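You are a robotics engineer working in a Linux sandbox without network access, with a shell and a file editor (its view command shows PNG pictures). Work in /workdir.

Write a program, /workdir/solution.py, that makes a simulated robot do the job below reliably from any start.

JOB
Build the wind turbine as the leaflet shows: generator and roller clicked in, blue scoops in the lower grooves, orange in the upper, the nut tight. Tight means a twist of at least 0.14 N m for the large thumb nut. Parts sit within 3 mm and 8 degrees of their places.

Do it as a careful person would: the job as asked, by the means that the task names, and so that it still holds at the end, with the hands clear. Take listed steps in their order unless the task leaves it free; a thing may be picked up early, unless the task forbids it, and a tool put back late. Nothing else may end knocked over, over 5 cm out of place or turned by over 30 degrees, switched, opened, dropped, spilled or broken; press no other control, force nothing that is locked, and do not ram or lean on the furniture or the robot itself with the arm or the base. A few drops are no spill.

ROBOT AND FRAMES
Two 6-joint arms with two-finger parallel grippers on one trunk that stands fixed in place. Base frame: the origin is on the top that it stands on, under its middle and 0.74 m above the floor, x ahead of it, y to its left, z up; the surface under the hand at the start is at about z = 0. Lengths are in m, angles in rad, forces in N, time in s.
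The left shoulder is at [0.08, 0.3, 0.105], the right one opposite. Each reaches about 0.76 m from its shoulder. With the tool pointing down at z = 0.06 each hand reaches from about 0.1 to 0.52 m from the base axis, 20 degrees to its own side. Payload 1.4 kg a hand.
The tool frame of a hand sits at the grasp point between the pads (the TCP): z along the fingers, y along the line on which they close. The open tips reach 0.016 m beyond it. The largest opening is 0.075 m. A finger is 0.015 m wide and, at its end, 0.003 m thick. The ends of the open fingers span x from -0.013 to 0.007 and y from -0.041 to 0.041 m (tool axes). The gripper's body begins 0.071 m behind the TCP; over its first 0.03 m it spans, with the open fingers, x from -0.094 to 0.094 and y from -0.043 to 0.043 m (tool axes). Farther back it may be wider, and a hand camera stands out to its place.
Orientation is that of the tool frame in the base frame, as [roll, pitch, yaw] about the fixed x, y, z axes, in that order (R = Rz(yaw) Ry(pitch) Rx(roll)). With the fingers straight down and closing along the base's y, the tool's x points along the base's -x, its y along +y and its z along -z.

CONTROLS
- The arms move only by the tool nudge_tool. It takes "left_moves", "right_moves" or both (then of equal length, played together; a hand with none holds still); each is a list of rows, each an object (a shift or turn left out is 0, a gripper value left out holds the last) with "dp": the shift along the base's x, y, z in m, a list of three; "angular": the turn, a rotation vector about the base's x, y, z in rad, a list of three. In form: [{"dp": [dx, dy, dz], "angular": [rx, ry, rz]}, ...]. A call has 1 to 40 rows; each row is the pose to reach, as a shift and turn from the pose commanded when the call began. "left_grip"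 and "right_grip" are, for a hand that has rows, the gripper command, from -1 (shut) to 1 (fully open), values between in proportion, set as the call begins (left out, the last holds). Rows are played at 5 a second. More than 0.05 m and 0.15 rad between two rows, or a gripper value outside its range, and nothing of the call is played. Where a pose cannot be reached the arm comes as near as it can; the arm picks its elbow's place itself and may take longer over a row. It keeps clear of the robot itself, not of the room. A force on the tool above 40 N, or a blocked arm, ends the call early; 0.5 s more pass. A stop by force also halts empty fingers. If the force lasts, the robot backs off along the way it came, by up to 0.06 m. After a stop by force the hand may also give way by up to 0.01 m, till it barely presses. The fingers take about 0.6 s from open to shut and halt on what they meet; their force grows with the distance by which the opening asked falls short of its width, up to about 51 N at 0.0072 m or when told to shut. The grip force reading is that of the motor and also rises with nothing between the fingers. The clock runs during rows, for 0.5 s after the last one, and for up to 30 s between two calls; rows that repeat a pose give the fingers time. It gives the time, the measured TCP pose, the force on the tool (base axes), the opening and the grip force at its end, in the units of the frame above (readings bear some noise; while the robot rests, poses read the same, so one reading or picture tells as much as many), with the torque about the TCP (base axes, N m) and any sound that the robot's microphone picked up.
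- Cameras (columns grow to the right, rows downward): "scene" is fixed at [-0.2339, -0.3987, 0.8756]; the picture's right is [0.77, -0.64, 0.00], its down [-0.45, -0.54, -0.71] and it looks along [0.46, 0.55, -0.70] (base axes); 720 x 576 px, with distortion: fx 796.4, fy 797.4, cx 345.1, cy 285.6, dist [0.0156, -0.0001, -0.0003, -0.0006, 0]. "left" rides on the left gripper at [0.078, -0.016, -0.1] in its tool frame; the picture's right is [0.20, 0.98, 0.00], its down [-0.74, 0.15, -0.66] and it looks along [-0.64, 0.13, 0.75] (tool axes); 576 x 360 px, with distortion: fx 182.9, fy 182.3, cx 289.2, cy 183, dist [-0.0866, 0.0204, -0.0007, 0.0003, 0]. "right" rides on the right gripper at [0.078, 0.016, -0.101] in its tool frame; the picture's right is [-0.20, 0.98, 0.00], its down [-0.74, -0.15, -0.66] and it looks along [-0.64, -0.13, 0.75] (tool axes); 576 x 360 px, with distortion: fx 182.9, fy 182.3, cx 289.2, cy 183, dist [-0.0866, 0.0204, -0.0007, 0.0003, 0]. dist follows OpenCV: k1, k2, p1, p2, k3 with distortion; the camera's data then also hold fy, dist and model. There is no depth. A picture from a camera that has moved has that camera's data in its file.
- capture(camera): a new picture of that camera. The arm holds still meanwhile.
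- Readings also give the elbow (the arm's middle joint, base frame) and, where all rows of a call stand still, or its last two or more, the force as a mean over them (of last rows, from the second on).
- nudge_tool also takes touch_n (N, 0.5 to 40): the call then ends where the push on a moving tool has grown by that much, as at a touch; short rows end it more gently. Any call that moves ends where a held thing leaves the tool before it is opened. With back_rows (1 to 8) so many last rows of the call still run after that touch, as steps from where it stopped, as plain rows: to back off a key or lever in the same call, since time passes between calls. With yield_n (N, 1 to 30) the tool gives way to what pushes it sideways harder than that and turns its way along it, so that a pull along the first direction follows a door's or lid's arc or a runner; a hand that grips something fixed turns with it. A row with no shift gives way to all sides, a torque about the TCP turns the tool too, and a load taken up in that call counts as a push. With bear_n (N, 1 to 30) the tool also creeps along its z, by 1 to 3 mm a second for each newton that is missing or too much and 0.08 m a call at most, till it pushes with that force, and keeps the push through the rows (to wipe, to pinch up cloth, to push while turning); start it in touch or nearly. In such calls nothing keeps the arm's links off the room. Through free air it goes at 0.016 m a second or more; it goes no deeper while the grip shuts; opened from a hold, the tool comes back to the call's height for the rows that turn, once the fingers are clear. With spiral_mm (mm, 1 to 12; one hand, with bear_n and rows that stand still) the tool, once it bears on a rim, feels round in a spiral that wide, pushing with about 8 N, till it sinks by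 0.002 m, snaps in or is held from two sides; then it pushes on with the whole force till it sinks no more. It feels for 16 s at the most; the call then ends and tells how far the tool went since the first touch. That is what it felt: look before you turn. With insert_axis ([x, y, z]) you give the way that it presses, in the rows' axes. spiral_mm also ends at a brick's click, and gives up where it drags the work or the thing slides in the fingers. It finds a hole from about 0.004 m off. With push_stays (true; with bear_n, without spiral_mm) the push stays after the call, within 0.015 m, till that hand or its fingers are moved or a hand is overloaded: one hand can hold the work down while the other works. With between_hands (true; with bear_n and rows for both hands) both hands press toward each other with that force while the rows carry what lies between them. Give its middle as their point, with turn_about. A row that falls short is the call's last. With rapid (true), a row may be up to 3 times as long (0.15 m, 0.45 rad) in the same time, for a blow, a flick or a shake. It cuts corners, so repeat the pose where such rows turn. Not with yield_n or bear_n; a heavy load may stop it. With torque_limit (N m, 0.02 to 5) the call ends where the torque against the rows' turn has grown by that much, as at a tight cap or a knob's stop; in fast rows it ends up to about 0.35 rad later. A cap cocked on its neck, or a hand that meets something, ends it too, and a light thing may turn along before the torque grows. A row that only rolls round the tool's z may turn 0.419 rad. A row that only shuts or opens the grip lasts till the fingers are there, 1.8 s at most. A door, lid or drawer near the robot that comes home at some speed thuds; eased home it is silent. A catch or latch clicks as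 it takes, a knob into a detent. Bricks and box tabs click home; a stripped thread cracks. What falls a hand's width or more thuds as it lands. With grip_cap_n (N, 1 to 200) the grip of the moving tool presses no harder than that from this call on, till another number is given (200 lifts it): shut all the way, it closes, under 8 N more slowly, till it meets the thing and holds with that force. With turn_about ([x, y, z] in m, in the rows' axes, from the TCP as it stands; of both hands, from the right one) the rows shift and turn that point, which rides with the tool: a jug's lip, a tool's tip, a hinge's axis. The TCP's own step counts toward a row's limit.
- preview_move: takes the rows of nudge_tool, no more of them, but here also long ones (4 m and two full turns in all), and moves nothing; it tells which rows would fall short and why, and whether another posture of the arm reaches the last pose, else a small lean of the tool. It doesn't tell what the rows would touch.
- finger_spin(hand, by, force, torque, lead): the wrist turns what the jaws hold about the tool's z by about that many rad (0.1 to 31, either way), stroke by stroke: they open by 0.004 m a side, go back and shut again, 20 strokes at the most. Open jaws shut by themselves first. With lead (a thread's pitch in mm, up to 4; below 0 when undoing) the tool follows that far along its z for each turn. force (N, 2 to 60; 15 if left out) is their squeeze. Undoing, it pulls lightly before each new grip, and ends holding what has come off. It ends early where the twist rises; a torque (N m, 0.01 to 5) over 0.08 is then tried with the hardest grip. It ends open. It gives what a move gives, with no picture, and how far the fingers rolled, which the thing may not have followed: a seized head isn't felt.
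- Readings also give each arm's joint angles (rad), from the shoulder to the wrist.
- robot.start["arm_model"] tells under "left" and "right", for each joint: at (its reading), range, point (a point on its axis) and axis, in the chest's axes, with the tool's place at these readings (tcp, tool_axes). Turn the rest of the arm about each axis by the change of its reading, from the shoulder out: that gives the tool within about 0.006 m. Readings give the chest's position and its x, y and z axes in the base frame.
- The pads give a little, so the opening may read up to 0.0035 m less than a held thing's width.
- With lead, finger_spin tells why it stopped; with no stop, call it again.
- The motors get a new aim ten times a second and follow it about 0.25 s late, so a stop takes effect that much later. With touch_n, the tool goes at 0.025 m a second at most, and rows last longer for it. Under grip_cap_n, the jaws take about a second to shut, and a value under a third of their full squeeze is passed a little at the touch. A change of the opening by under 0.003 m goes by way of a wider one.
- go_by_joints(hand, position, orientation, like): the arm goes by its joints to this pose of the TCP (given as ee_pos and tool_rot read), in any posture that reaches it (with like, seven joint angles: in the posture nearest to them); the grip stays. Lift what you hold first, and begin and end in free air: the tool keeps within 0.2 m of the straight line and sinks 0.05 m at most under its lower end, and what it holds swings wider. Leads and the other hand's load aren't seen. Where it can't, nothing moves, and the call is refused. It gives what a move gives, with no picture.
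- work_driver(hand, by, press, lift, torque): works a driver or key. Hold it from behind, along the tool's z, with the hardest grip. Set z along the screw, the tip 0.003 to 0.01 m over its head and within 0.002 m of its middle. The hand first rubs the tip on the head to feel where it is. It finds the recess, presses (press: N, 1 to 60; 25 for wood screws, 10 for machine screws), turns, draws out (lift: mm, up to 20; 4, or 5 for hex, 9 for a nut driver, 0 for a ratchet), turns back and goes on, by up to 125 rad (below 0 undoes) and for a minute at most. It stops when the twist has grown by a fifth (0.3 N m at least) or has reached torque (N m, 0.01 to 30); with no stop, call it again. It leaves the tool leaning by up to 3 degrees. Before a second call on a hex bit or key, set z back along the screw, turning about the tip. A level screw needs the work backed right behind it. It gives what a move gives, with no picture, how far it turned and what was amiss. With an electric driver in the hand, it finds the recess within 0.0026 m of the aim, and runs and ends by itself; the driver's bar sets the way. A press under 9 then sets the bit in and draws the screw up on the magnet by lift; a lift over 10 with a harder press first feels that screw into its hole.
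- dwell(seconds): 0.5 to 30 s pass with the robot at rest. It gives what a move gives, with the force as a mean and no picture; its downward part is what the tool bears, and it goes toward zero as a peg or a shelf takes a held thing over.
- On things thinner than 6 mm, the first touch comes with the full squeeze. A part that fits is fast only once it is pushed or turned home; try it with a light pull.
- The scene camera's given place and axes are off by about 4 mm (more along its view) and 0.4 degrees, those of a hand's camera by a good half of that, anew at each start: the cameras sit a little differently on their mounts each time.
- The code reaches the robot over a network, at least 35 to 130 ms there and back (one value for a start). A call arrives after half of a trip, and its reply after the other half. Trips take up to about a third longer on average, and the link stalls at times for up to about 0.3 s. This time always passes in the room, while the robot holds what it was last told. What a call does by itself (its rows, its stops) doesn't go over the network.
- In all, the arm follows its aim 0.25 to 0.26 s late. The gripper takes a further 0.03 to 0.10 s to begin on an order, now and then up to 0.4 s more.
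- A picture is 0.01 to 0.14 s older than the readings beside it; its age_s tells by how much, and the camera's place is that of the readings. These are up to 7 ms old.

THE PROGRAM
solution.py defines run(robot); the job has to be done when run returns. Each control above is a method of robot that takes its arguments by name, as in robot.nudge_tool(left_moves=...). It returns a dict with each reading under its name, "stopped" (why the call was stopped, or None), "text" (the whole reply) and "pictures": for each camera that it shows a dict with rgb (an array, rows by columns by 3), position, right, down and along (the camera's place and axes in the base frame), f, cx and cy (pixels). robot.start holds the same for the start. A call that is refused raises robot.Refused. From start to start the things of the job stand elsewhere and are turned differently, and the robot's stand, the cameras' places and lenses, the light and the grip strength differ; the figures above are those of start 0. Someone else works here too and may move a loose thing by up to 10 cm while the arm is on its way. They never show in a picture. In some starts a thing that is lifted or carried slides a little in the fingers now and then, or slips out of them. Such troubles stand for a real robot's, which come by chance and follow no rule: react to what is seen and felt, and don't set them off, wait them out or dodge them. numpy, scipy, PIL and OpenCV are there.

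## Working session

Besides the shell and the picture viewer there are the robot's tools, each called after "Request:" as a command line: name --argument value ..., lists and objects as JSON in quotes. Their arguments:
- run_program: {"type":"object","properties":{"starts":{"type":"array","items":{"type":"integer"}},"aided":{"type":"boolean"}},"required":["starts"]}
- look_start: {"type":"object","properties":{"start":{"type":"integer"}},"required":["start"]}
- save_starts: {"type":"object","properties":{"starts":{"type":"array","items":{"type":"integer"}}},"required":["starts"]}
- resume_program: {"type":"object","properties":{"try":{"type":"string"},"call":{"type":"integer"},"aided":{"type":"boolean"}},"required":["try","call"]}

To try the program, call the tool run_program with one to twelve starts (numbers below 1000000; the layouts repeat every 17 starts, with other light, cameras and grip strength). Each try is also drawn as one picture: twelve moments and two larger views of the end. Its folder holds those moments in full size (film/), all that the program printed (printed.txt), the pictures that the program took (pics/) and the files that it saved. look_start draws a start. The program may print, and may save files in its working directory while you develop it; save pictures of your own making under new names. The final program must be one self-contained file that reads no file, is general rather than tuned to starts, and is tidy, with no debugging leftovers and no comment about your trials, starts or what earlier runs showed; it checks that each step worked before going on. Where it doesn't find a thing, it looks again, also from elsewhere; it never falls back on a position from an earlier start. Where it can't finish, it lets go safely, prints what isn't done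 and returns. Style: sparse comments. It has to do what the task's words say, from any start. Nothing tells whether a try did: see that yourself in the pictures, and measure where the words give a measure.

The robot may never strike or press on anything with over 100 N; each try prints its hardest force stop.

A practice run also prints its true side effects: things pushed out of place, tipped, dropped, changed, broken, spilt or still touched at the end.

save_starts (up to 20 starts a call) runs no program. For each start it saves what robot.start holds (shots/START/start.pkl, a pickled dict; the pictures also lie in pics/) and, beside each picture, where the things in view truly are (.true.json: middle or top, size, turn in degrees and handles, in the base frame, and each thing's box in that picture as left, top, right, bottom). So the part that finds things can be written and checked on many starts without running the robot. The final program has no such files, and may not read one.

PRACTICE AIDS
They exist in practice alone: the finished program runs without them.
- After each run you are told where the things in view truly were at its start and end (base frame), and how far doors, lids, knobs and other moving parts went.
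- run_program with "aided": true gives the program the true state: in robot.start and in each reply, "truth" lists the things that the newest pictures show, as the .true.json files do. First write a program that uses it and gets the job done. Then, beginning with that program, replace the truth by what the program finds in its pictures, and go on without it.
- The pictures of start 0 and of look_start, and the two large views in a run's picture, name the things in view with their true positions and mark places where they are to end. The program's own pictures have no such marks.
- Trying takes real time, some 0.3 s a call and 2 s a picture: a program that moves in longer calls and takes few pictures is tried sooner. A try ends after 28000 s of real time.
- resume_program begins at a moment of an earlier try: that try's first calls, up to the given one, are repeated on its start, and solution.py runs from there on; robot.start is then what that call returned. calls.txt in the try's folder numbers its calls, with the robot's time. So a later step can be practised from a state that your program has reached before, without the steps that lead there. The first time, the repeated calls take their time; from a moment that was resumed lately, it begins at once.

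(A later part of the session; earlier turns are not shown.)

View /workdir/tmp/a.png

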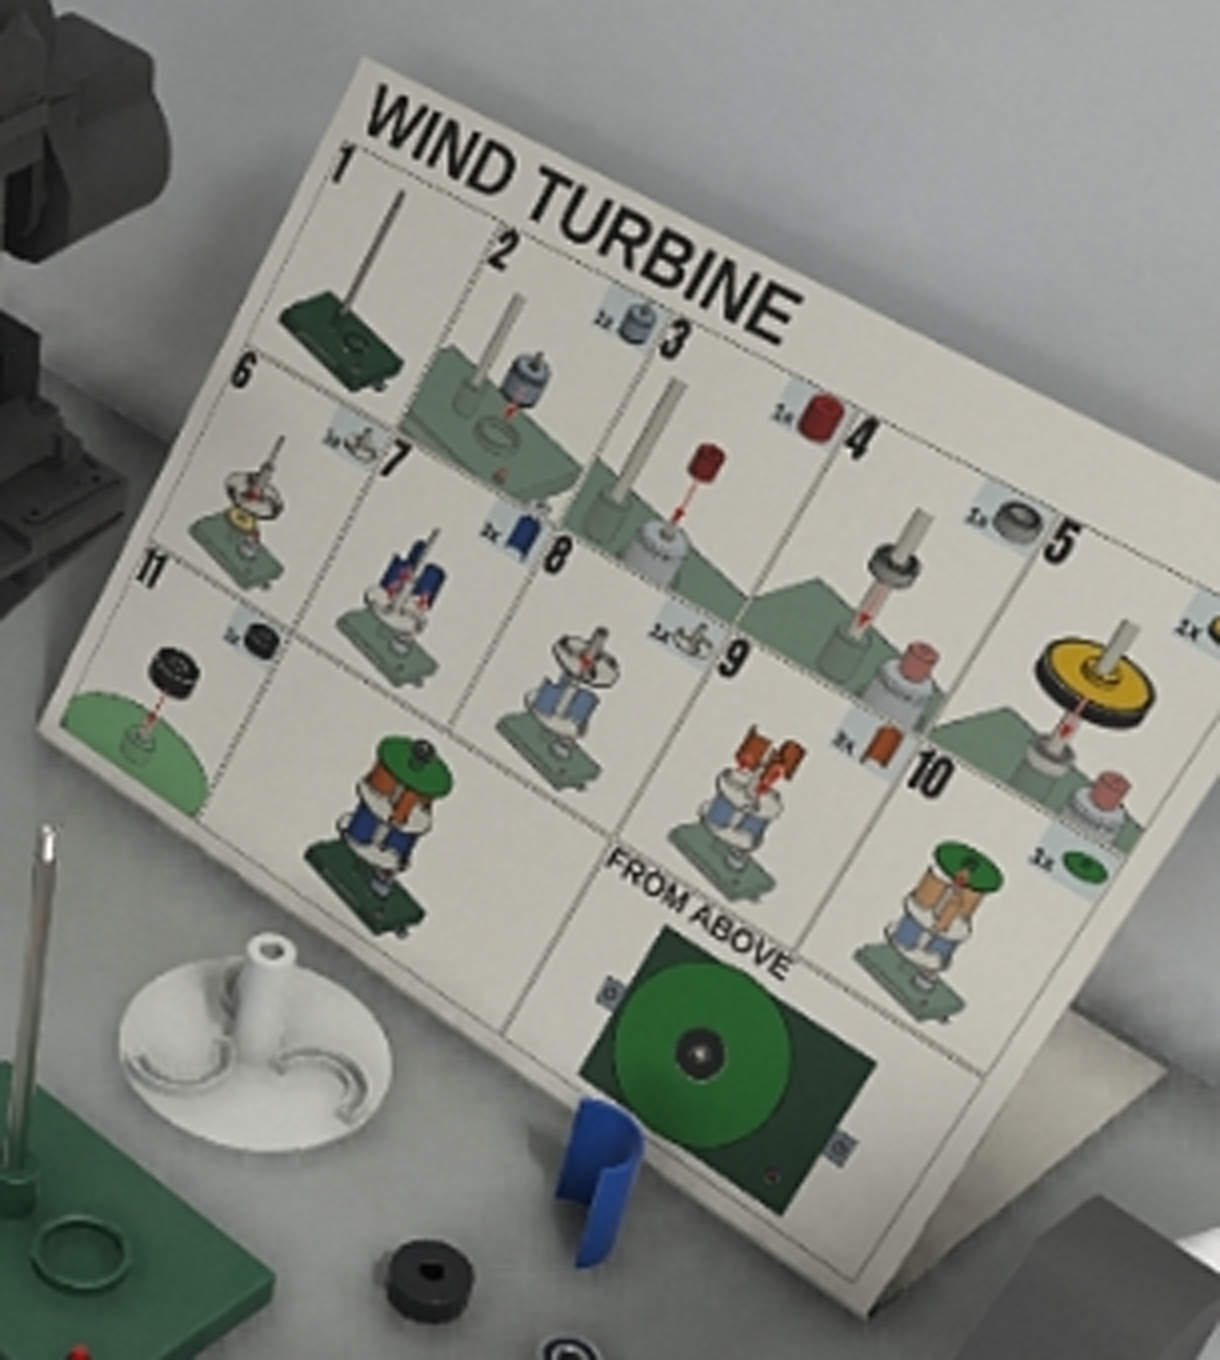

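View /workdir/tmp/b.png

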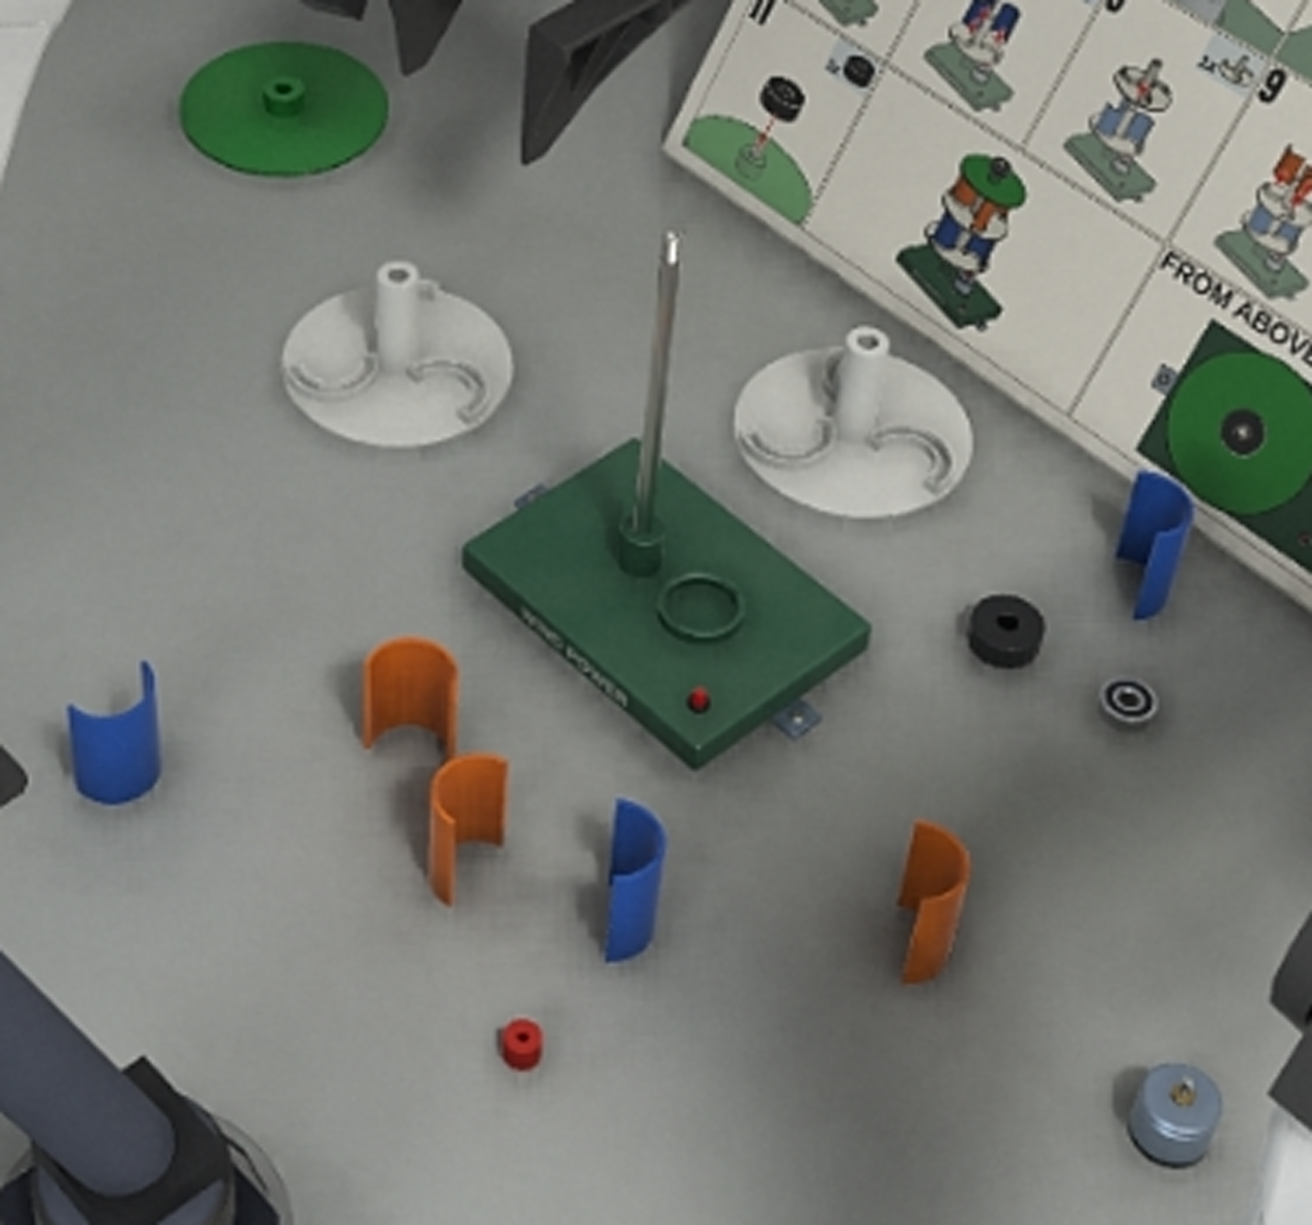

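View /workdir/tmp/s0.png

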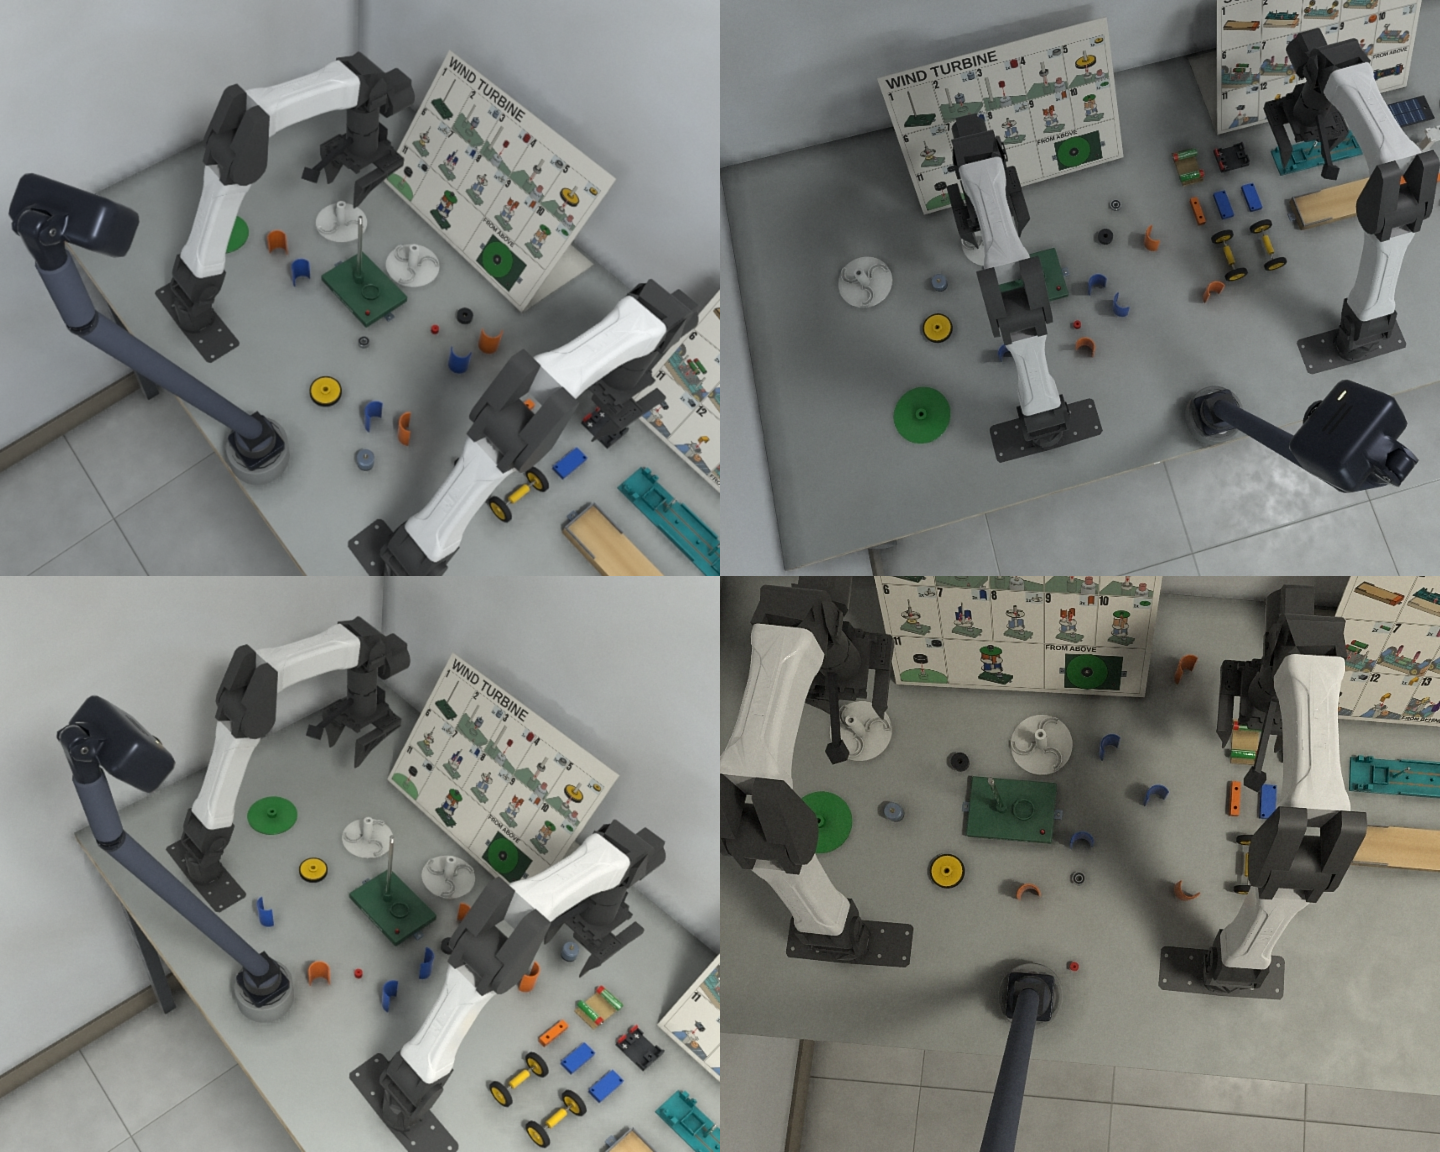

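View /workdir/tmp/s1.png

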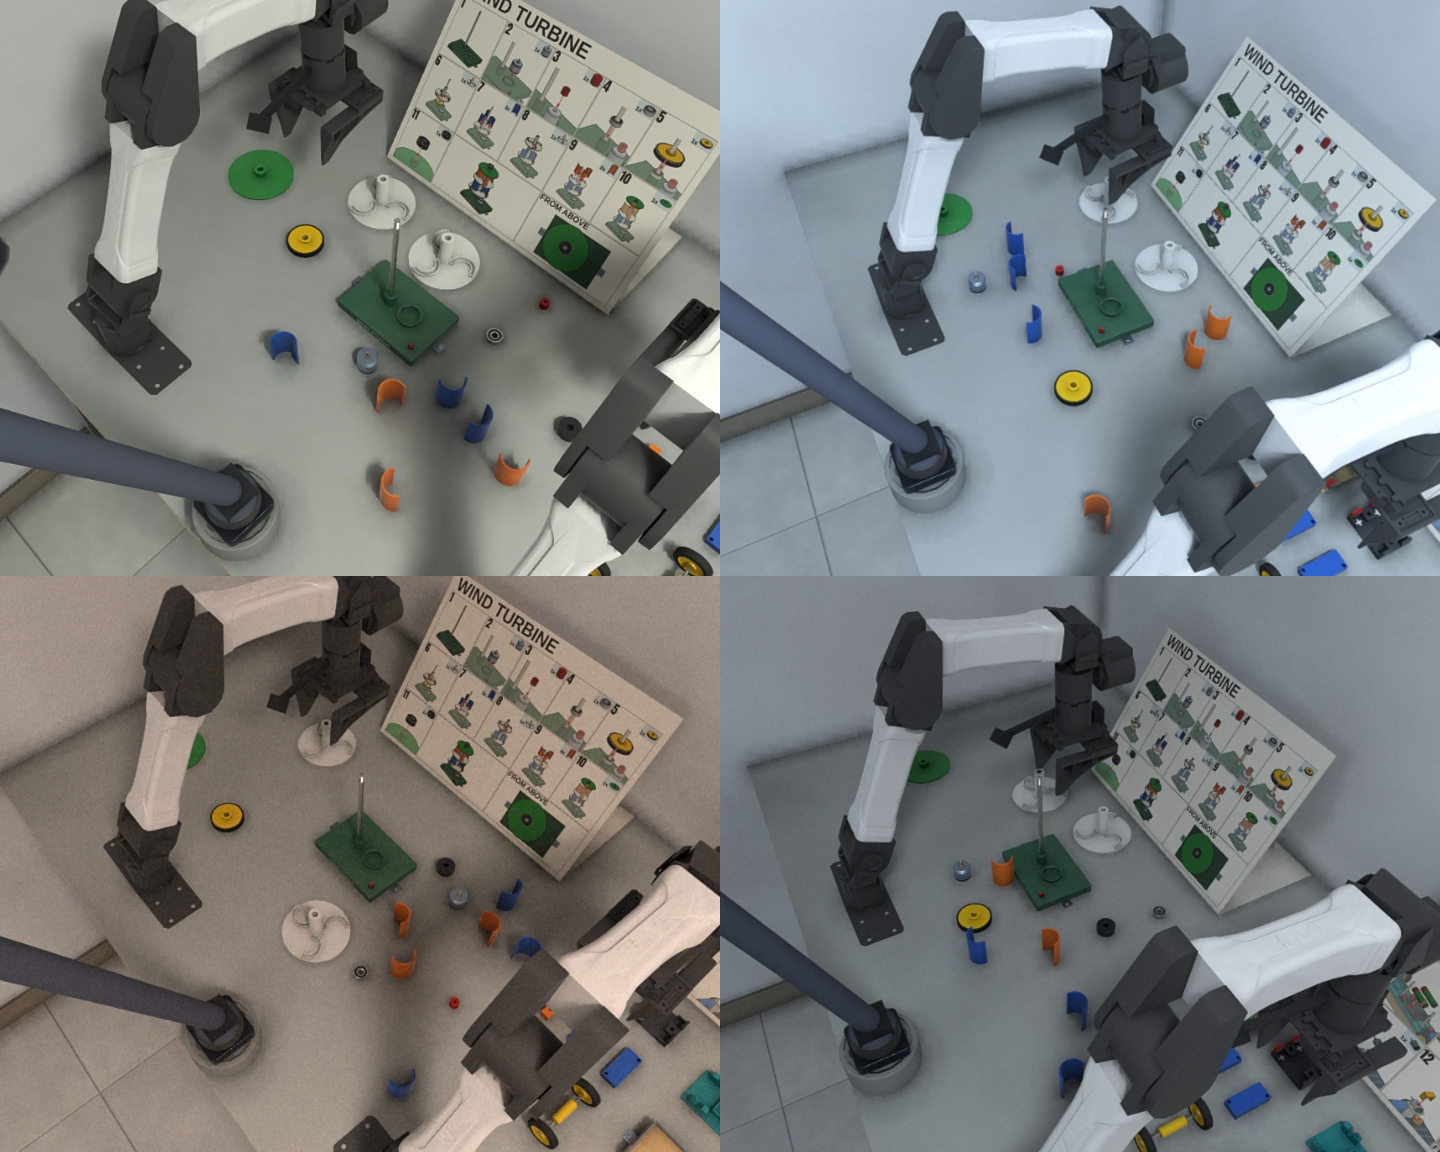

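View /workdir/tmp/s2.png

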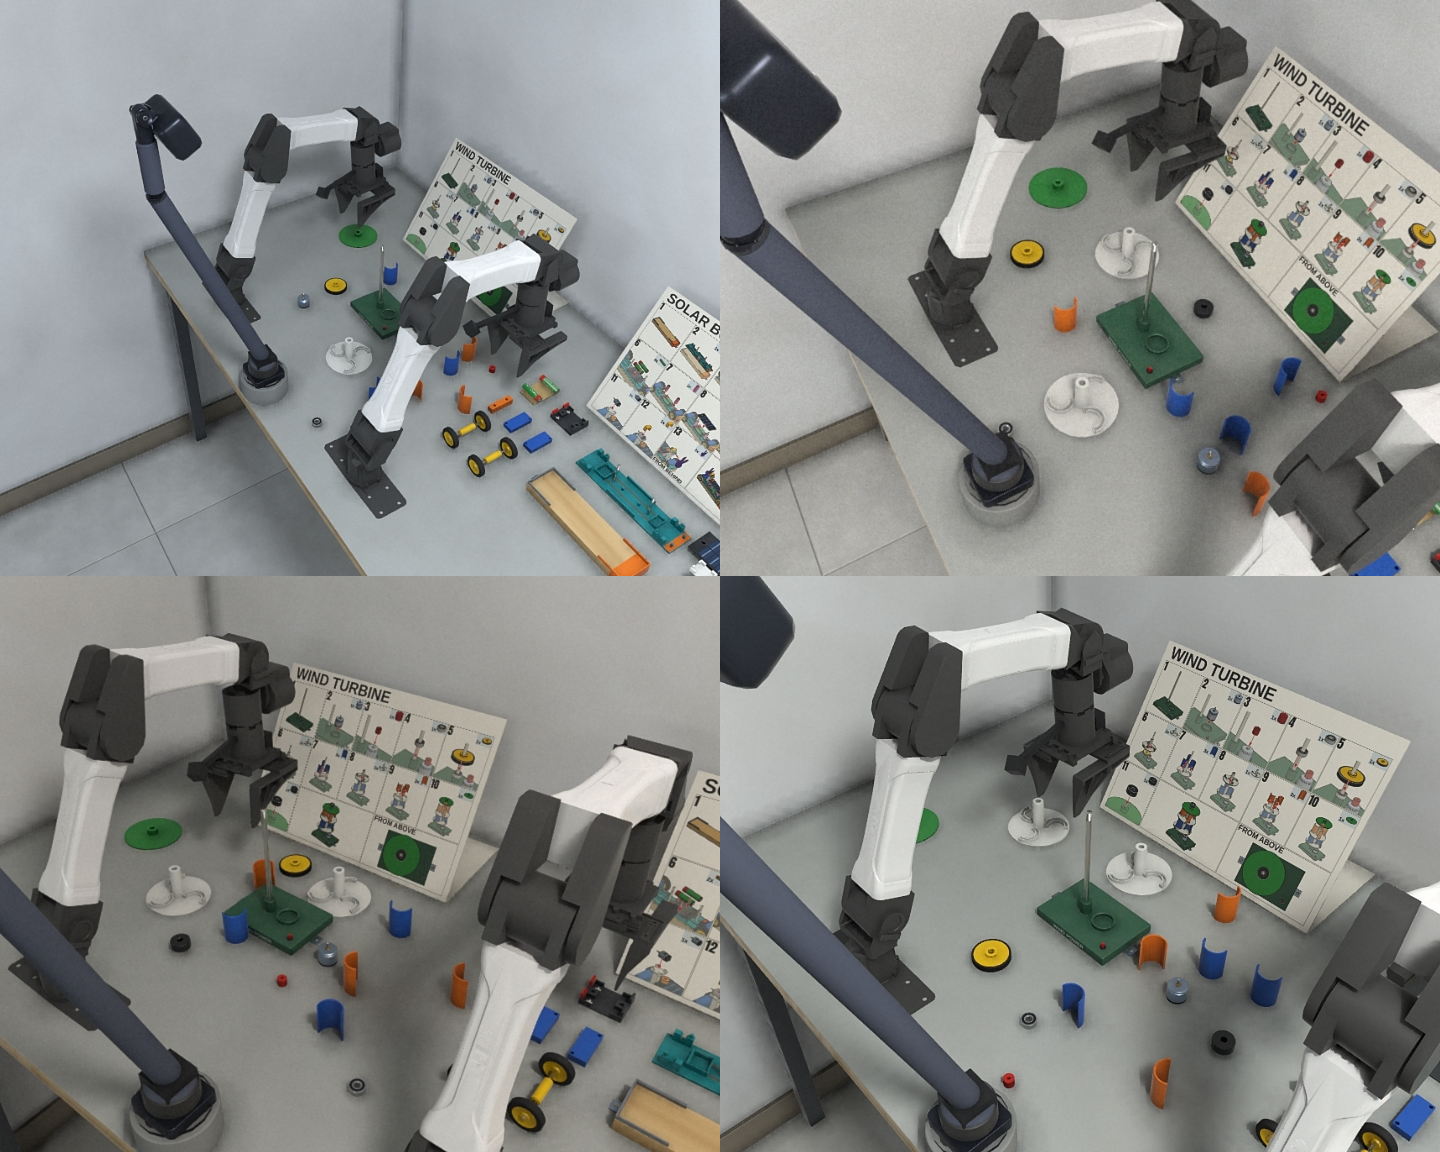

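View /workdir/tmp/s3.png

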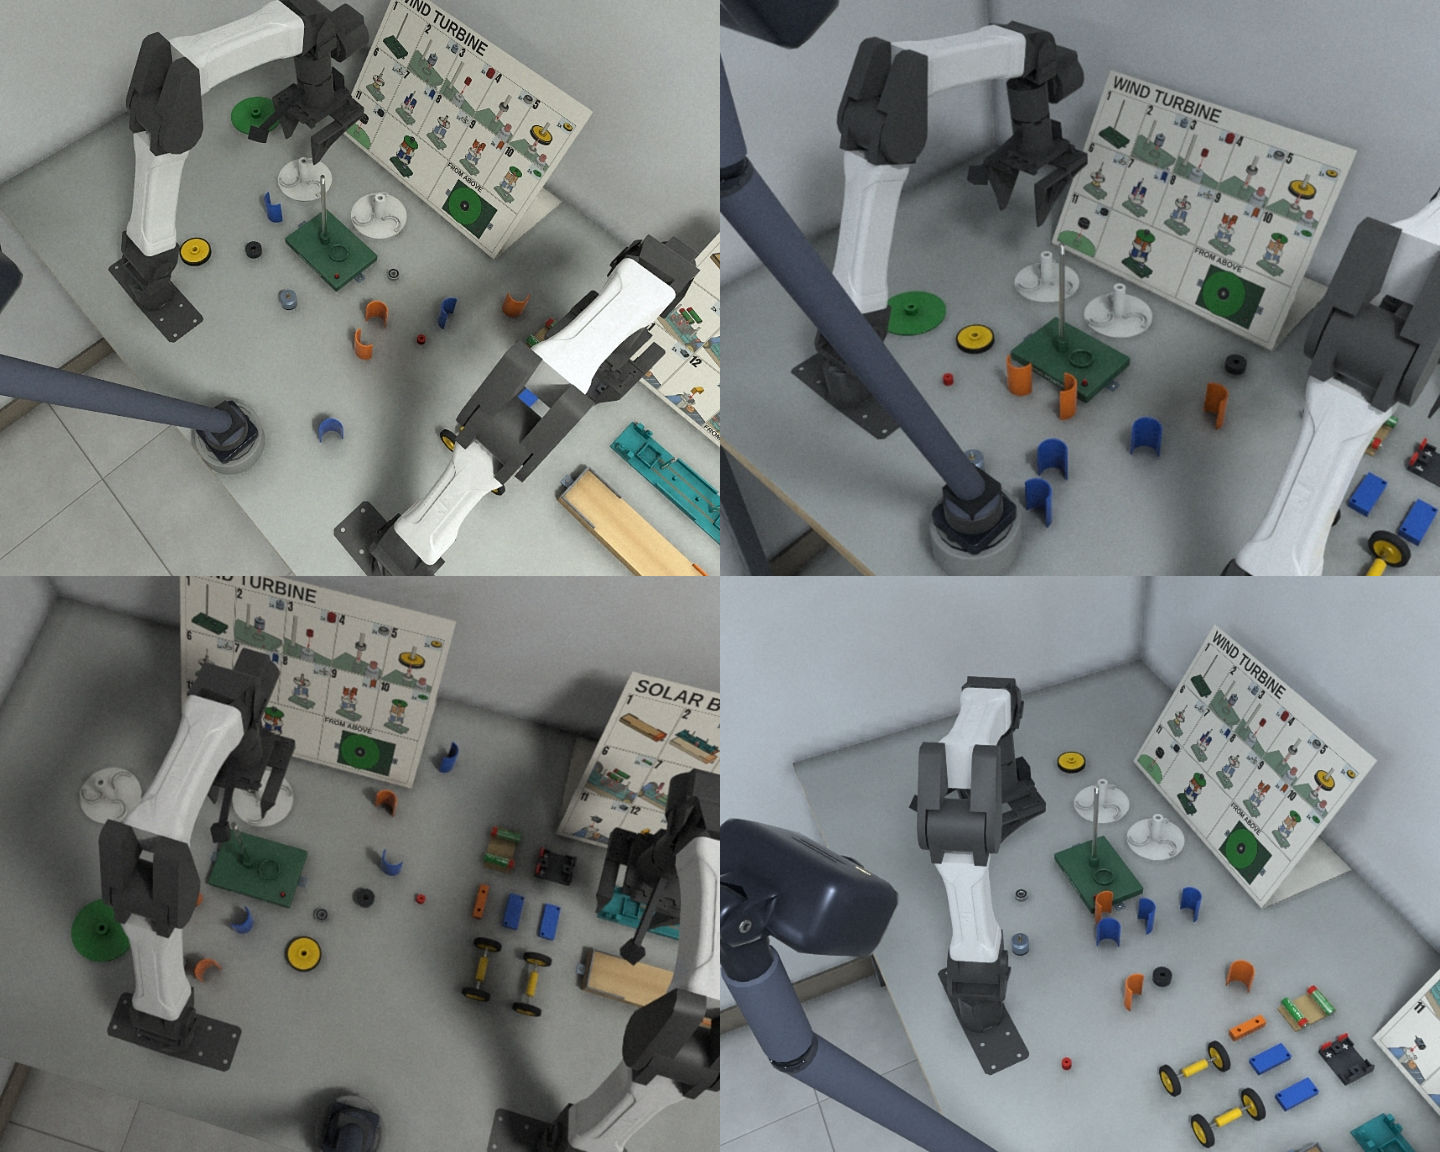

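```bash
cd /workdir && python3 -c "
import pickle,json,numpy as np
np.set_printoptions(precision=3,suppress=True)
for i in range(17):
    d=pickle.load(open(f'shots/{i}/start.pkl','rb'))
    s=d['pictures']['scene']
    print(i,s['position'],s['along'],s['f'],s['rgb'].shape,s['dist'],s['model'],'| hand',d['pictures']['left']['f'],d['pictures']['left']['rgb'].shape,d['pictures']['left']['model'],d['pictures']['left']['dist'],d['left_ee_pos'],d['chest position'],d['arm_model']['left']['point'][0])
    seen={}
    for c in ['scene','left','right']:
        for t in json.load(open(f'shots/{i}/pics/000_{c}.true.json'))['things']:
            seen[(t['name'],tuple(t['centre']))]=t
    print('   ', '; '.join(f\"{t['name']} {t['centre'][0]},{t['centre'][1]} {t['yaw']:.0f}\" for t in seen.values()))
names={}
for i in range(17):
  for c in ['scene','left','right']:
    for t in json.load(open(f'shots/{i}/pics/000_{c}.true.json'))['things']:
        names.setdefault(t['name'],set()).add((tuple(t['size']),tuple(t['foot_top_z']),t['tilt']))
for k,v in names.items(): print(k,v)
"

```

```text
0 [-0.234 -0.399  0.876] [ 0.459  0.548 -0.699] 796.4 (576, 720, 3) [ 0.016 -0.    -0.    -0.001  0.   ] radial | hand 182.9 (360, 576, 3) radial [-0.087  0.02  -0.001  0.     0.   ] [0.3996, 0.2961, 0.1329] [-0.0001, 0.0002, 0.105] [0.06, 0.3, -0.0409]
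    ball bearing 0.45,-0.047 93; rotor plate 0.353,0.29 -89; blue scoop 0.123,0.179 180; blue scoop 0.508,-0.01 -128; blue scoop 0.228,0.006 -135; rotor plate 0.48,0.13 -90; orange scoop 0.305,-0.071 -134; orange scoop 0.196,0.068 14; orange scoop 0.222,0.123 -55; rotor disc 0.428,0.466 -172; generator 0.313,-0.178 -62; drive roller 0.16,-0.009 -71; large thumb nut 0.438,0.007 -77; axle keeper 0.395,-0.31 -90; bumper 0.395,-0.255 -90; solar battery 0.471,-0.268 90
1 [-0.218 -0.523  1.224] [ 0.357  0.468 -0.808] 796.4 (576, 720, 3) [ 0.016 -0.    -0.    -0.001  0.   ] radial | hand 182.9 (360, 576, 3) radial [-0.087  0.02  -0.001  0.     0.   ] [0.3993, 0.2966, 0.1294] [0.0001, -0.0, 0.1051] [0.06, 0.3, -0.0409]
    ball bearing 0.272,0.067 -53; drive wheel 0.157,0.029 -38; rotor plate 0.414,0.321 -73; blue scoop 0.185,-0.063 15; blue scoop 0.37,-0.075 123; blue scoop 0.264,0.256 -3; rotor plate 0.457,0.149 -160; orange scoop 0.273,0.338 -44; orange scoop 0.212,-0.116 49; orange scoop 0.442,-0.079 136; rotor disc 0.208,0.442 156; generator 0.132,-0.116 -60; drive roller 0.391,0.009 -84; large thumb nut 0.453,-0.003 -56; axle keeper 0.395,-0.32 -90; axle keeper 0.395,-0.26 -90
2 [-0.146  0.321  1.458] [ 0.296 -0.084 -0.951] 796.4 (576, 720, 3) [ 0.016 -0.    -0.    -0.001  0.   ] radial | hand 182.9 (360, 576, 3) radial [-0.087  0.02  -0.001  0.     0.   ] [0.3992, 0.2964, 0.1304] [-0.0001, -0.0001, 0.1051] [0.06, 0.3, -0.0409]
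    ball bearing 0.453,0.048 -138; drive wheel 0.301,0.447 47; rotor plate 0.43,0.562 43; blue scoop 0.215,0.33 -89; blue scoop 0.299,0.136 -77; blue scoop 0.243,0.107 19; rotor plate 0.447,0.313 71; orange scoop 0.186,0.186 -130; orange scoop 0.356,0.008 7; orange scoop 0.225,-0.073 -73; rotor disc 0.148,0.512 -154; generator 0.386,0.423 70; drive roller 0.235,0.19 -129; large thumb nut 0.392,0.088 -149; axle keeper 0.395,-0.22 -90; buggy chassis 0.455,-0.41 -90
3 [-0.306 -0.618  1.241] [ 0.379  0.492 -0.784] 796.4 (576, 720, 3) [ 0.016 -0.    -0.    -0.001  0.   ] radial | hand 182.9 (360, 576, 3) radial [-0.087  0.02  -0.001  0.     0.   ] [0.3997, 0.2966, 0.1306] [0.0001, -0.0, 0.105] [0.06, 0.3, -0.0409]
    ball bearing 0.404,-0.166 -41; drive wheel 0.229,0.172 137; rotor plate 0.365,0.173 131; blue scoop 0.087,0.132 87; blue scoop 0.163,-0.138 25; blue scoop 0.256,-0.133 -145; rotor plate 0.429,0.001 94; orange scoop 0.375,-0.102 -122; orange scoop 0.094,-0.032 -33; orange scoop 0.38,-0.264 -168; rotor disc 0.247,0.341 22; generator 0.484,-0.263 86; drive roller 0.155,-0.065 120; large thumb nut 0.32,-0.121 35; solar battery 0.421,-0.368 90; bumper 0.345,-0.355 -90
4 [ 0.062 -0.048  1.119] [ 0.141  0.012 -0.99 ] 688.3 (576, 720, 3) [ 0.016 -0.    -0.    -0.001  0.   ] radial | hand 182.9 (360, 576, 3) radial [-0.087  0.02  -0.001  0.     0.   ] [0.3994, 0.2962, 0.1314] [0.0001, 0.0, 0.105] [0.06, 0.3, -0.0409]
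    ball bearing 0.192,-0.059 53; drive wheel 0.185,0.156 130; rotor plate 0.409,0.326 -81; blue scoop 0.337,-0.17 -66; blue scoop 0.412,-0.088 -44; blue scoop 0.252,-0.058 -81; rotor plate 0.412,0.022 92; orange scoop 0.556,-0.204 -41; orange scoop 0.162,0.019 -74; orange scoop 0.18,-0.229 62; rotor disc 0.249,0.373 -26; generator 0.274,0.251 140; drive roller 0.05,-0.064 10; large thumb nut 0.368,0.153 -60; solar battery 0.421,-0.318 90; bumper 0.345,-0.305 -90
5 [-0.118 -0.296  0.944] [ 0.396  0.391 -0.831] 796.4 (576, 720, 3) [ 0.016 -0.    -0.    -0.001  0.   ] radial | hand 182.9 (360, 576, 3) radial [-0.087  0.02  -0.001  0.     0.   ] [0.3993, 0.296, 0.1305] [-0.0001, -0.0, 0.1048] [0.06, 0.3, -0.0409]
    ball bearing 0.409,-0.06 112; drive wheel 0.34,0.242 34; rotor plate 0.475,0.213 -90; blue scoop 0.191,0.121 -56; blue scoop 0.285,-0.135 180; blue scoop 0.293,-0.08 140; rotor plate 0.46,0.074 36; orange scoop 0.265,-0.198 124; orange scoop 0.143,-0.109 52; orange scoop 0.236,-0.024 -28; rotor disc 0.383,0.388 -58; generator 0.257,0.035 121; drive roller 0.499,-0.077 -137; large thumb nut 0.368,-0.214 -47; bumper 0.395,-0.305 -90; axle keeper 0.395,-0.36 -90
6 [-0.019 -0.464  0.909] [ 0.271  0.58  -0.768] 732.0 (576, 720, 3) [ 0.016 -0.    -0.    -0.001  0.   ] radial | hand 182.9 (360, 576, 3) radial [-0.087  0.02  -0.001  0.     0.   ] [0.3993, 0.2967, 0.131] [0.0, -0.0, 0.105] [0.06, 0.3, -0.0409]
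    ball bearing 0.366,-0.088 -1; drive wheel 0.233,0.041 48; rotor plate 0.458,0.365 109; blue scoop 0.259,0.329 103; blue scoop 0.237,0.265 38; blue scoop 0.223,0.153 -127; rotor plate 0.473,0.187 -88; orange scoop 0.178,-0.149 -68; orange scoop 0.469,0.037 120; orange scoop 0.412,0.012 79; rotor disc 0.181,0.463 124; generator 0.176,0.282 -62; drive roller 0.309,0.252 -118; large thumb nut 0.41,-0.152 164; axle keeper 0.395,-0.32 -90; axle keeper 0.395,-0.26 -90
7 [-0.065 -0.347  0.968] [ 0.327  0.408 -0.852] 705.7 (576, 720, 3) [ 0.016 -0.    -0.    -0.001  0.   ] radial | hand 182.9 (360, 576, 3) radial [-0.087  0.02  -0.001  0.     0.   ] [0.3992, 0.2965, 0.1222] [0.0001, 0.0, 0.1051] [0.06, 0.3, -0.0409]
    ball bearing 0.21,-0.041 156; drive wheel 0.215,0.314 29; rotor plate 0.202,0.055 88; blue scoop 0.461,-0.098 -180; blue scoop 0.145,-0.205 165; blue scoop 0.414,-0.174 -62; rotor plate 0.446,0.337 -70; orange scoop 0.306,-0.023 -118; orange scoop 0.26,-0.08 162; orange scoop 0.399,-0.116 -112; rotor disc 0.23,0.498 46; generator 0.403,-0.044 19; drive roller 0.283,-0.161 -69; large thumb nut 0.429,0.011 53; axle keeper 0.395,-0.31 -90; bumper 0.395,-0.255 -90
8 [ 0.005 -0.52   0.851] [ 0.327  0.627 -0.707] 695.5 (576, 720, 3) [ 0.016 -0.    -0.    -0.001  0.   ] radial | hand 182.9 (360, 576, 3) radial [-0.087  0.02  -0.001  0.     0.   ] [0.3989, 0.2997, 0.1307] [-0.0001, -0.0, 0.1048] [0.06, 0.3, -0.0409]
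    ball bearing 0.466,0.047 -176; drive wheel 0.2,0.172 -72; rotor plate 0.427,0.401 -154; blue scoop 0.202,-0.145 13; blue scoop 0.173,0.102 101; blue scoop 0.262,-0.064 -81; rotor plate 0.479,0.254 -89; orange scoop 0.274,0.225 162; orange scoop 0.279,0.051 -86; orange scoop 0.553,-0.094 75; rotor disc 0.26,0.584 95; generator 0.219,0.271 -64; drive roller 0.434,-0.032 81; large thumb nut 0.373,0.057 -9; axle keeper 0.395,-0.27 -90; axle keeper 0.395,-0.21 -90
9 [-0.468 -1.085  1.266] [ 0.405  0.649 -0.644] 796.4 (576, 720, 3) [ 0.016 -0.    -0.    -0.001  0.   ] radial | hand 182.9 (360, 576, 3) radial [-0.087  0.02  -0.001  0.     0.   ] [0.3991, 0.2964, 0.1304] [-0.0001, 0.0001, 0.1051] [0.06, 0.3, -0.0409]
    ball bearing 0.045,-0.144 -17; drive wheel 0.301,0.207 81; rotor plate 0.201,-0.018 -133; blue scoop 0.184,-0.154 -151; blue scoop 0.43,0.15 175; blue scoop 0.371,-0.174 -178; rotor plate 0.471,0.041 -95; orange scoop 0.255,-0.19 -43; orange scoop 0.431,-0.159 -163; orange scoop 0.324,-0.267 76; rotor disc 0.462,0.359 175; generator 0.203,0.192 -117; drive roller 0.447,-0.216 164; large thumb nut 0.355,-0.078 43; bumper 0.395,-0.305 -90; axle keeper 0.395,-0.36 -90
10 [-0.152 -0.44   0.932] [ 0.31   0.57  -0.761] 777.9 (576, 720, 3) [ 0.016 -0.    -0.    -0.001  0.   ] radial | hand 182.9 (360, 576, 3) radial [-0.087  0.02  -0.001  0.     0.   ] [0.3991, 0.2961, 0.1343] [0.0001, 0.0002, 0.1051] [0.06, 0.3, -0.0409]
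    ball bearing 0.043,0.074 162; drive wheel 0.216,0.35 -20; rotor plate 0.359,0.274 -18; blue scoop 0.419,-0.044 16; blue scoop 0.264,-0.007 111; blue scoop 0.305,-0.087 -70; rotor plate 0.154,0.062 143; orange scoop 0.391,-0.167 158; orange scoop 0.203,0.191 -178; orange scoop 0.276,-0.168 -106; rotor disc 0.337,0.47 152; generator 0.254,-0.097 -101; drive roller 0.453,-0.089 -58; large thumb nut 0.398,0.117 33; solar battery 0.421,-0.268 90; axle keeper 0.345,-0.31 -90
11 [-0.29  -0.466  0.735] [ 0.643  0.502 -0.578] 737.2 (576, 720, 3) [ 0.016 -0.    -0.    -0.001  0.   ] radial | hand 182.9 (360, 576, 3) radial [-0.087  0.02  -0.001  0.     0.   ] [0.3996, 0.2964, 0.1206] [0.0001, -0.0, 0.1049] [0.06, 0.3, -0.0409]
    ball bearing 0.168,-0.128 -171; drive wheel 0.468,0.233 -30; rotor plate 0.292,0.331 -81; blue scoop 0.433,-0.004 94; blue scoop 0.274,0.179 147; blue scoop 0.22,-0.049 -76; rotor plate 0.449,0.122 4; orange scoop 0.299,-0.016 34; orange scoop 0.391,0.237 -16; orange scoop 0.37,-0.146 36; rotor disc 0.388,0.508 -139; generator 0.322,0.043 35; drive roller 0.246,0.063 169; large thumb nut 0.21,0.234 124; axle keeper 0.395,-0.32 -90; axle keeper 0.395,-0.26 -90
12 [-0.246 -0.408  0.818] [ 0.513  0.556 -0.654] 781.2 (576, 720, 3) [ 0.016 -0.    -0.    -0.001  0.   ] radial | hand 182.9 (360, 576, 3) radial [-0.087  0.02  -0.001  0.     0.   ] [0.3989, 0.2966, 0.1302] [0.0, -0.0001, 0.1051] [0.06, 0.3, -0.0409]
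    ball bearing 0.157,0.087 -126; drive wheel 0.193,0.208 -169; rotor plate 0.437,0.386 -51; blue scoop 0.209,0.053 -97; blue scoop 0.394,-0.016 95; blue scoop 0.409,-0.094 96; rotor plate 0.476,0.19 -89; orange scoop 0.347,0.047 -40; orange scoop 0.499,0.032 163; orange scoop 0.201,-0.099 34; rotor disc 0.277,0.539 -2; generator 0.332,-0.014 -165; drive roller 0.08,0.034 -80; large thumb nut 0.313,-0.107 -164; axle keeper 0.395,-0.32 -90; axle keeper 0.395,-0.26 -90
13 [-0.075 -0.341  1.014] [ 0.337  0.373 -0.864] 671.1 (576, 720, 3) [ 0.016 -0.    -0.    -0.001  0.   ] radial | hand 182.9 (360, 576, 3) radial [-0.087  0.02  -0.001  0.     0.   ] [0.3999, 0.2961, 0.1299] [-0.0001, -0.0001, 0.1051] [0.06, 0.3, -0.0409]
    ball bearing 0.393,0.048 -120; drive wheel 0.162,0.321 36; rotor plate 0.416,0.316 -100; blue scoop 0.12,-0.093 -34; blue scoop 0.315,0.289 88; blue scoop 0.397,-0.071 16; rotor plate 0.463,0.159 149; orange scoop 0.493,-0.142 133; orange scoop 0.249,-0.022 80; orange scoop 0.311,0.003 -64; rotor disc 0.45,0.509 -24; generator 0.221,0.129 176; drive roller 0.338,-0.074 -144; large thumb nut 0.241,0.251 -105; axle keeper 0.395,-0.32 -90; axle keeper 0.395,-0.26 -90
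14 [-0.344 -0.418  0.782] [ 0.601  0.51  -0.615] 796.4 (576, 720, 3) [ 0.016 -0.    -0.    -0.001  0.   ] radial | hand 182.9 (360, 576, 3) radial [-0.087  0.02  -0.001  0.     0.   ] [0.3992, 0.2967, 0.1308] [0.0001, 0.0002, 0.1048] [0.06, 0.3, -0.0409]
    ball bearing 0.418,-0.199 -91; drive wheel 0.239,0.244 17; rotor plate 0.413,0.257 -92; blue scoop 0.076,-0.03 -94; blue scoop 0.131,-0.001 -60; blue scoop 0.232,-0.066 -56; rotor plate 0.421,0.119 -90; orange scoop 0.336,-0.106 -120; orange scoop 0.222,0.05 -149; orange scoop 0.204,0.128 99; rotor disc 0.222,0.364 26; generator 0.07,0.077 -138; drive roller 0.155,0.212 68; large thumb nut 0.434,-0.077 84; solar battery 0.421,-0.268 90; axle keeper 0.345,-0.31 -90
15 [0.05  0.032 1.109] [ 0.294  0.089 -0.952] 698.1 (576, 720, 3) [ 0.016 -0.    -0.    -0.001  0.   ] radial | hand 182.9 (360, 576, 3) radial [-0.087  0.02  -0.001  0.     0.   ] [0.3994, 0.2969, 0.1303] [-0.0001, -0.0001, 0.1049] [0.06, 0.3, -0.0409]
    ball bearing 0.3,0.137 80; drive wheel 0.231,0.145 -42; rotor plate 0.397,0.545 98; blue scoop 0.621,0.004 168; blue scoop 0.407,0.054 68; blue scoop 0.248,0.248 162; rotor plate 0.468,0.295 -66; orange scoop 0.162,0.28 -37; orange scoop 0.259,0.346 114; orange scoop 0.513,0.086 -106; rotor disc 0.177,0.465 164; generator 0.161,0.334 -68; drive roller 0.371,-0.011 -159; large thumb nut 0.346,0.076 60; axle keeper 0.395,-0.22 -90; buggy chassis 0.455,-0.41 -90
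16 [-0.117 -0.323  1.028] [ 0.305  0.606 -0.735] 796.4 (576, 720, 3) [ 0.016 -0.    -0.    -0.001  0.   ] radial | hand 182.9 (360, 576, 3) radial [-0.087  0.02  -0.001  0.     0.   ] [0.1616, 0.5381, 0.1297] [0.0, 0.0002, 0.1049] [0.06, 0.3, -0.0409]
    ball bearing 0.208,0.478 -49; drive wheel 0.44,0.743 -159; rotor plate 0.438,0.615 -87; blue scoop 0.366,0.33 -96; blue scoop 0.292,0.329 -30; blue scoop 0.444,0.318 -82; rotor plate 0.48,0.49 -87; orange scoop 0.307,0.378 29; orange scoop 0.269,0.217 30; orange scoop 0.431,0.166 -49; rotor disc 0.168,0.655 -27; generator 0.161,0.381 -114; drive roller 0.133,0.165 36; large thumb nut 0.331,0.227 137; buggy chassis 0.455,-0.21 -90; roof panel 0.485,-0.388 -90
ball bearing {((0.022, 0.022, 0.008), (0.0, 0.008), 0)}
rotor plate {((0.104, 0.104, 0.056), (0.0, 0.056), 0)}
blue scoop {((0.036, 0.018, 0.052), (0.0, 0.052), 0)}
orange scoop {((0.036, 0.018, 0.052), (0.0, 0.052), 0)}
rotor disc {((0.104, 0.104, 0.014), (0.0, 0.014), 0)}
generator {((0.028, 0.028, 0.035), (0.0, 0.035), 0)}
drive roller {((0.014, 0.014, 0.012), (0.0, 0.012), 0)}
large thumb nut {((0.03, 0.03, 0.015), (0.0, 0.015), 0)}
axle keeper {((0.024, 0.056, 0.01), (0.0, 0.01), 0)}
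bumper {((0.014, 0.056, 0.014), (0.0, 0.014), 0)}
solar battery {((0.05, 0.014, 0.014), (0.003, 0.019), 7)}
drive wheel {((0.056, 0.056, 0.013), (0.0, 0.013), 0)}
buggy chassis {((0.232, 0.058, 0.055), (0.0, 0.055), 0)}
roof panel {((0.104, 0.056, 0.004), (0.012, 0.016), 0)}
```

Request:
look_start --start 5

```text
time: 0.0
left_ee_pos: [0.3993, 0.296, 0.1305]
left_tool_rot: [-3.131, 0.005, -3.133]
left_contact_force: [-1.3, 0.2, -0.7]
left_wrist_torque: [-0.04, 0.01, 0.0]
left_finger_gap: 0.075
left_grip_force: 0.1
left_joint angles: [0.005, 0.435, 0.0, 1.272, 1.429, 1.56, 0.012]
left_elbow: [0.1909, 0.2989, 0.345]
right_ee_pos: [0.3994, -0.2967, 0.1307]
right_tool_rot: [3.135, 0.009, 3.133]
right_contact_force: [-0.4, 0.1, -0.7]
right_wrist_torque: [0.02, 0.04, 0.0]
right_finger_gap: 0.075
right_grip_force: 0.0
right_joint angles: [0.005, 0.433, 0.0, 1.272, 1.429, 1.564, 0.014]
right_elbow: [0.191, -0.2991, 0.3449]
chest position: [-0.0001, -0.0, 0.1048]
chest axes: [[1.0, 0.0, 0.0], [0.0, 1.0, 0.0], [0.0, 0.0, 1.0]]
pictures: runs/002_start5/pics/000_scene.png, runs/002_start5/pics/000_right.png, runs/002_start5/pics/000_left.png
```

```bash
cd /workdir && cat > solution.py <<'EOF'
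import numpy as np, pickle, time, os
def run(robot):
    print(os.getcwd(), os.cpu_count())
    log=[robot.start]
    def do(f,**k):
        t=time.time()
        try: r=getattr(robot,f)(**k)
        except robot.Refused as e:
            print('REFUSED',f,e); return
        print('---',f,round(time.time()-t,2),list(r.keys()),list(r['pictures'].keys()))
        print(r['text'])
        log.append(r); return r
    print(robot.start.get('truth'))
    do('preview_move',left_moves=[{'dp':[0,0,0.04]},{'dp':[0,0,0.08]},{'dp':[0,0,0.12]}])
    do('nudge_tool',left_moves=[{'dp':[0,0,0.015*i],'angular':[0,-0.05*i,0]} for i in range(1,11)])
    do('capture',camera='left')
    do('capture',camera='scene')
    do('nudge_tool',left_moves=[{'dp':[0,0,0.0]}],left_grip=-1)
    do('capture',camera='left')
    do('dwell',seconds=1)
    pickle.dump(log,open('log.pkl','wb'))
EOF
```

```text
(no output)
```

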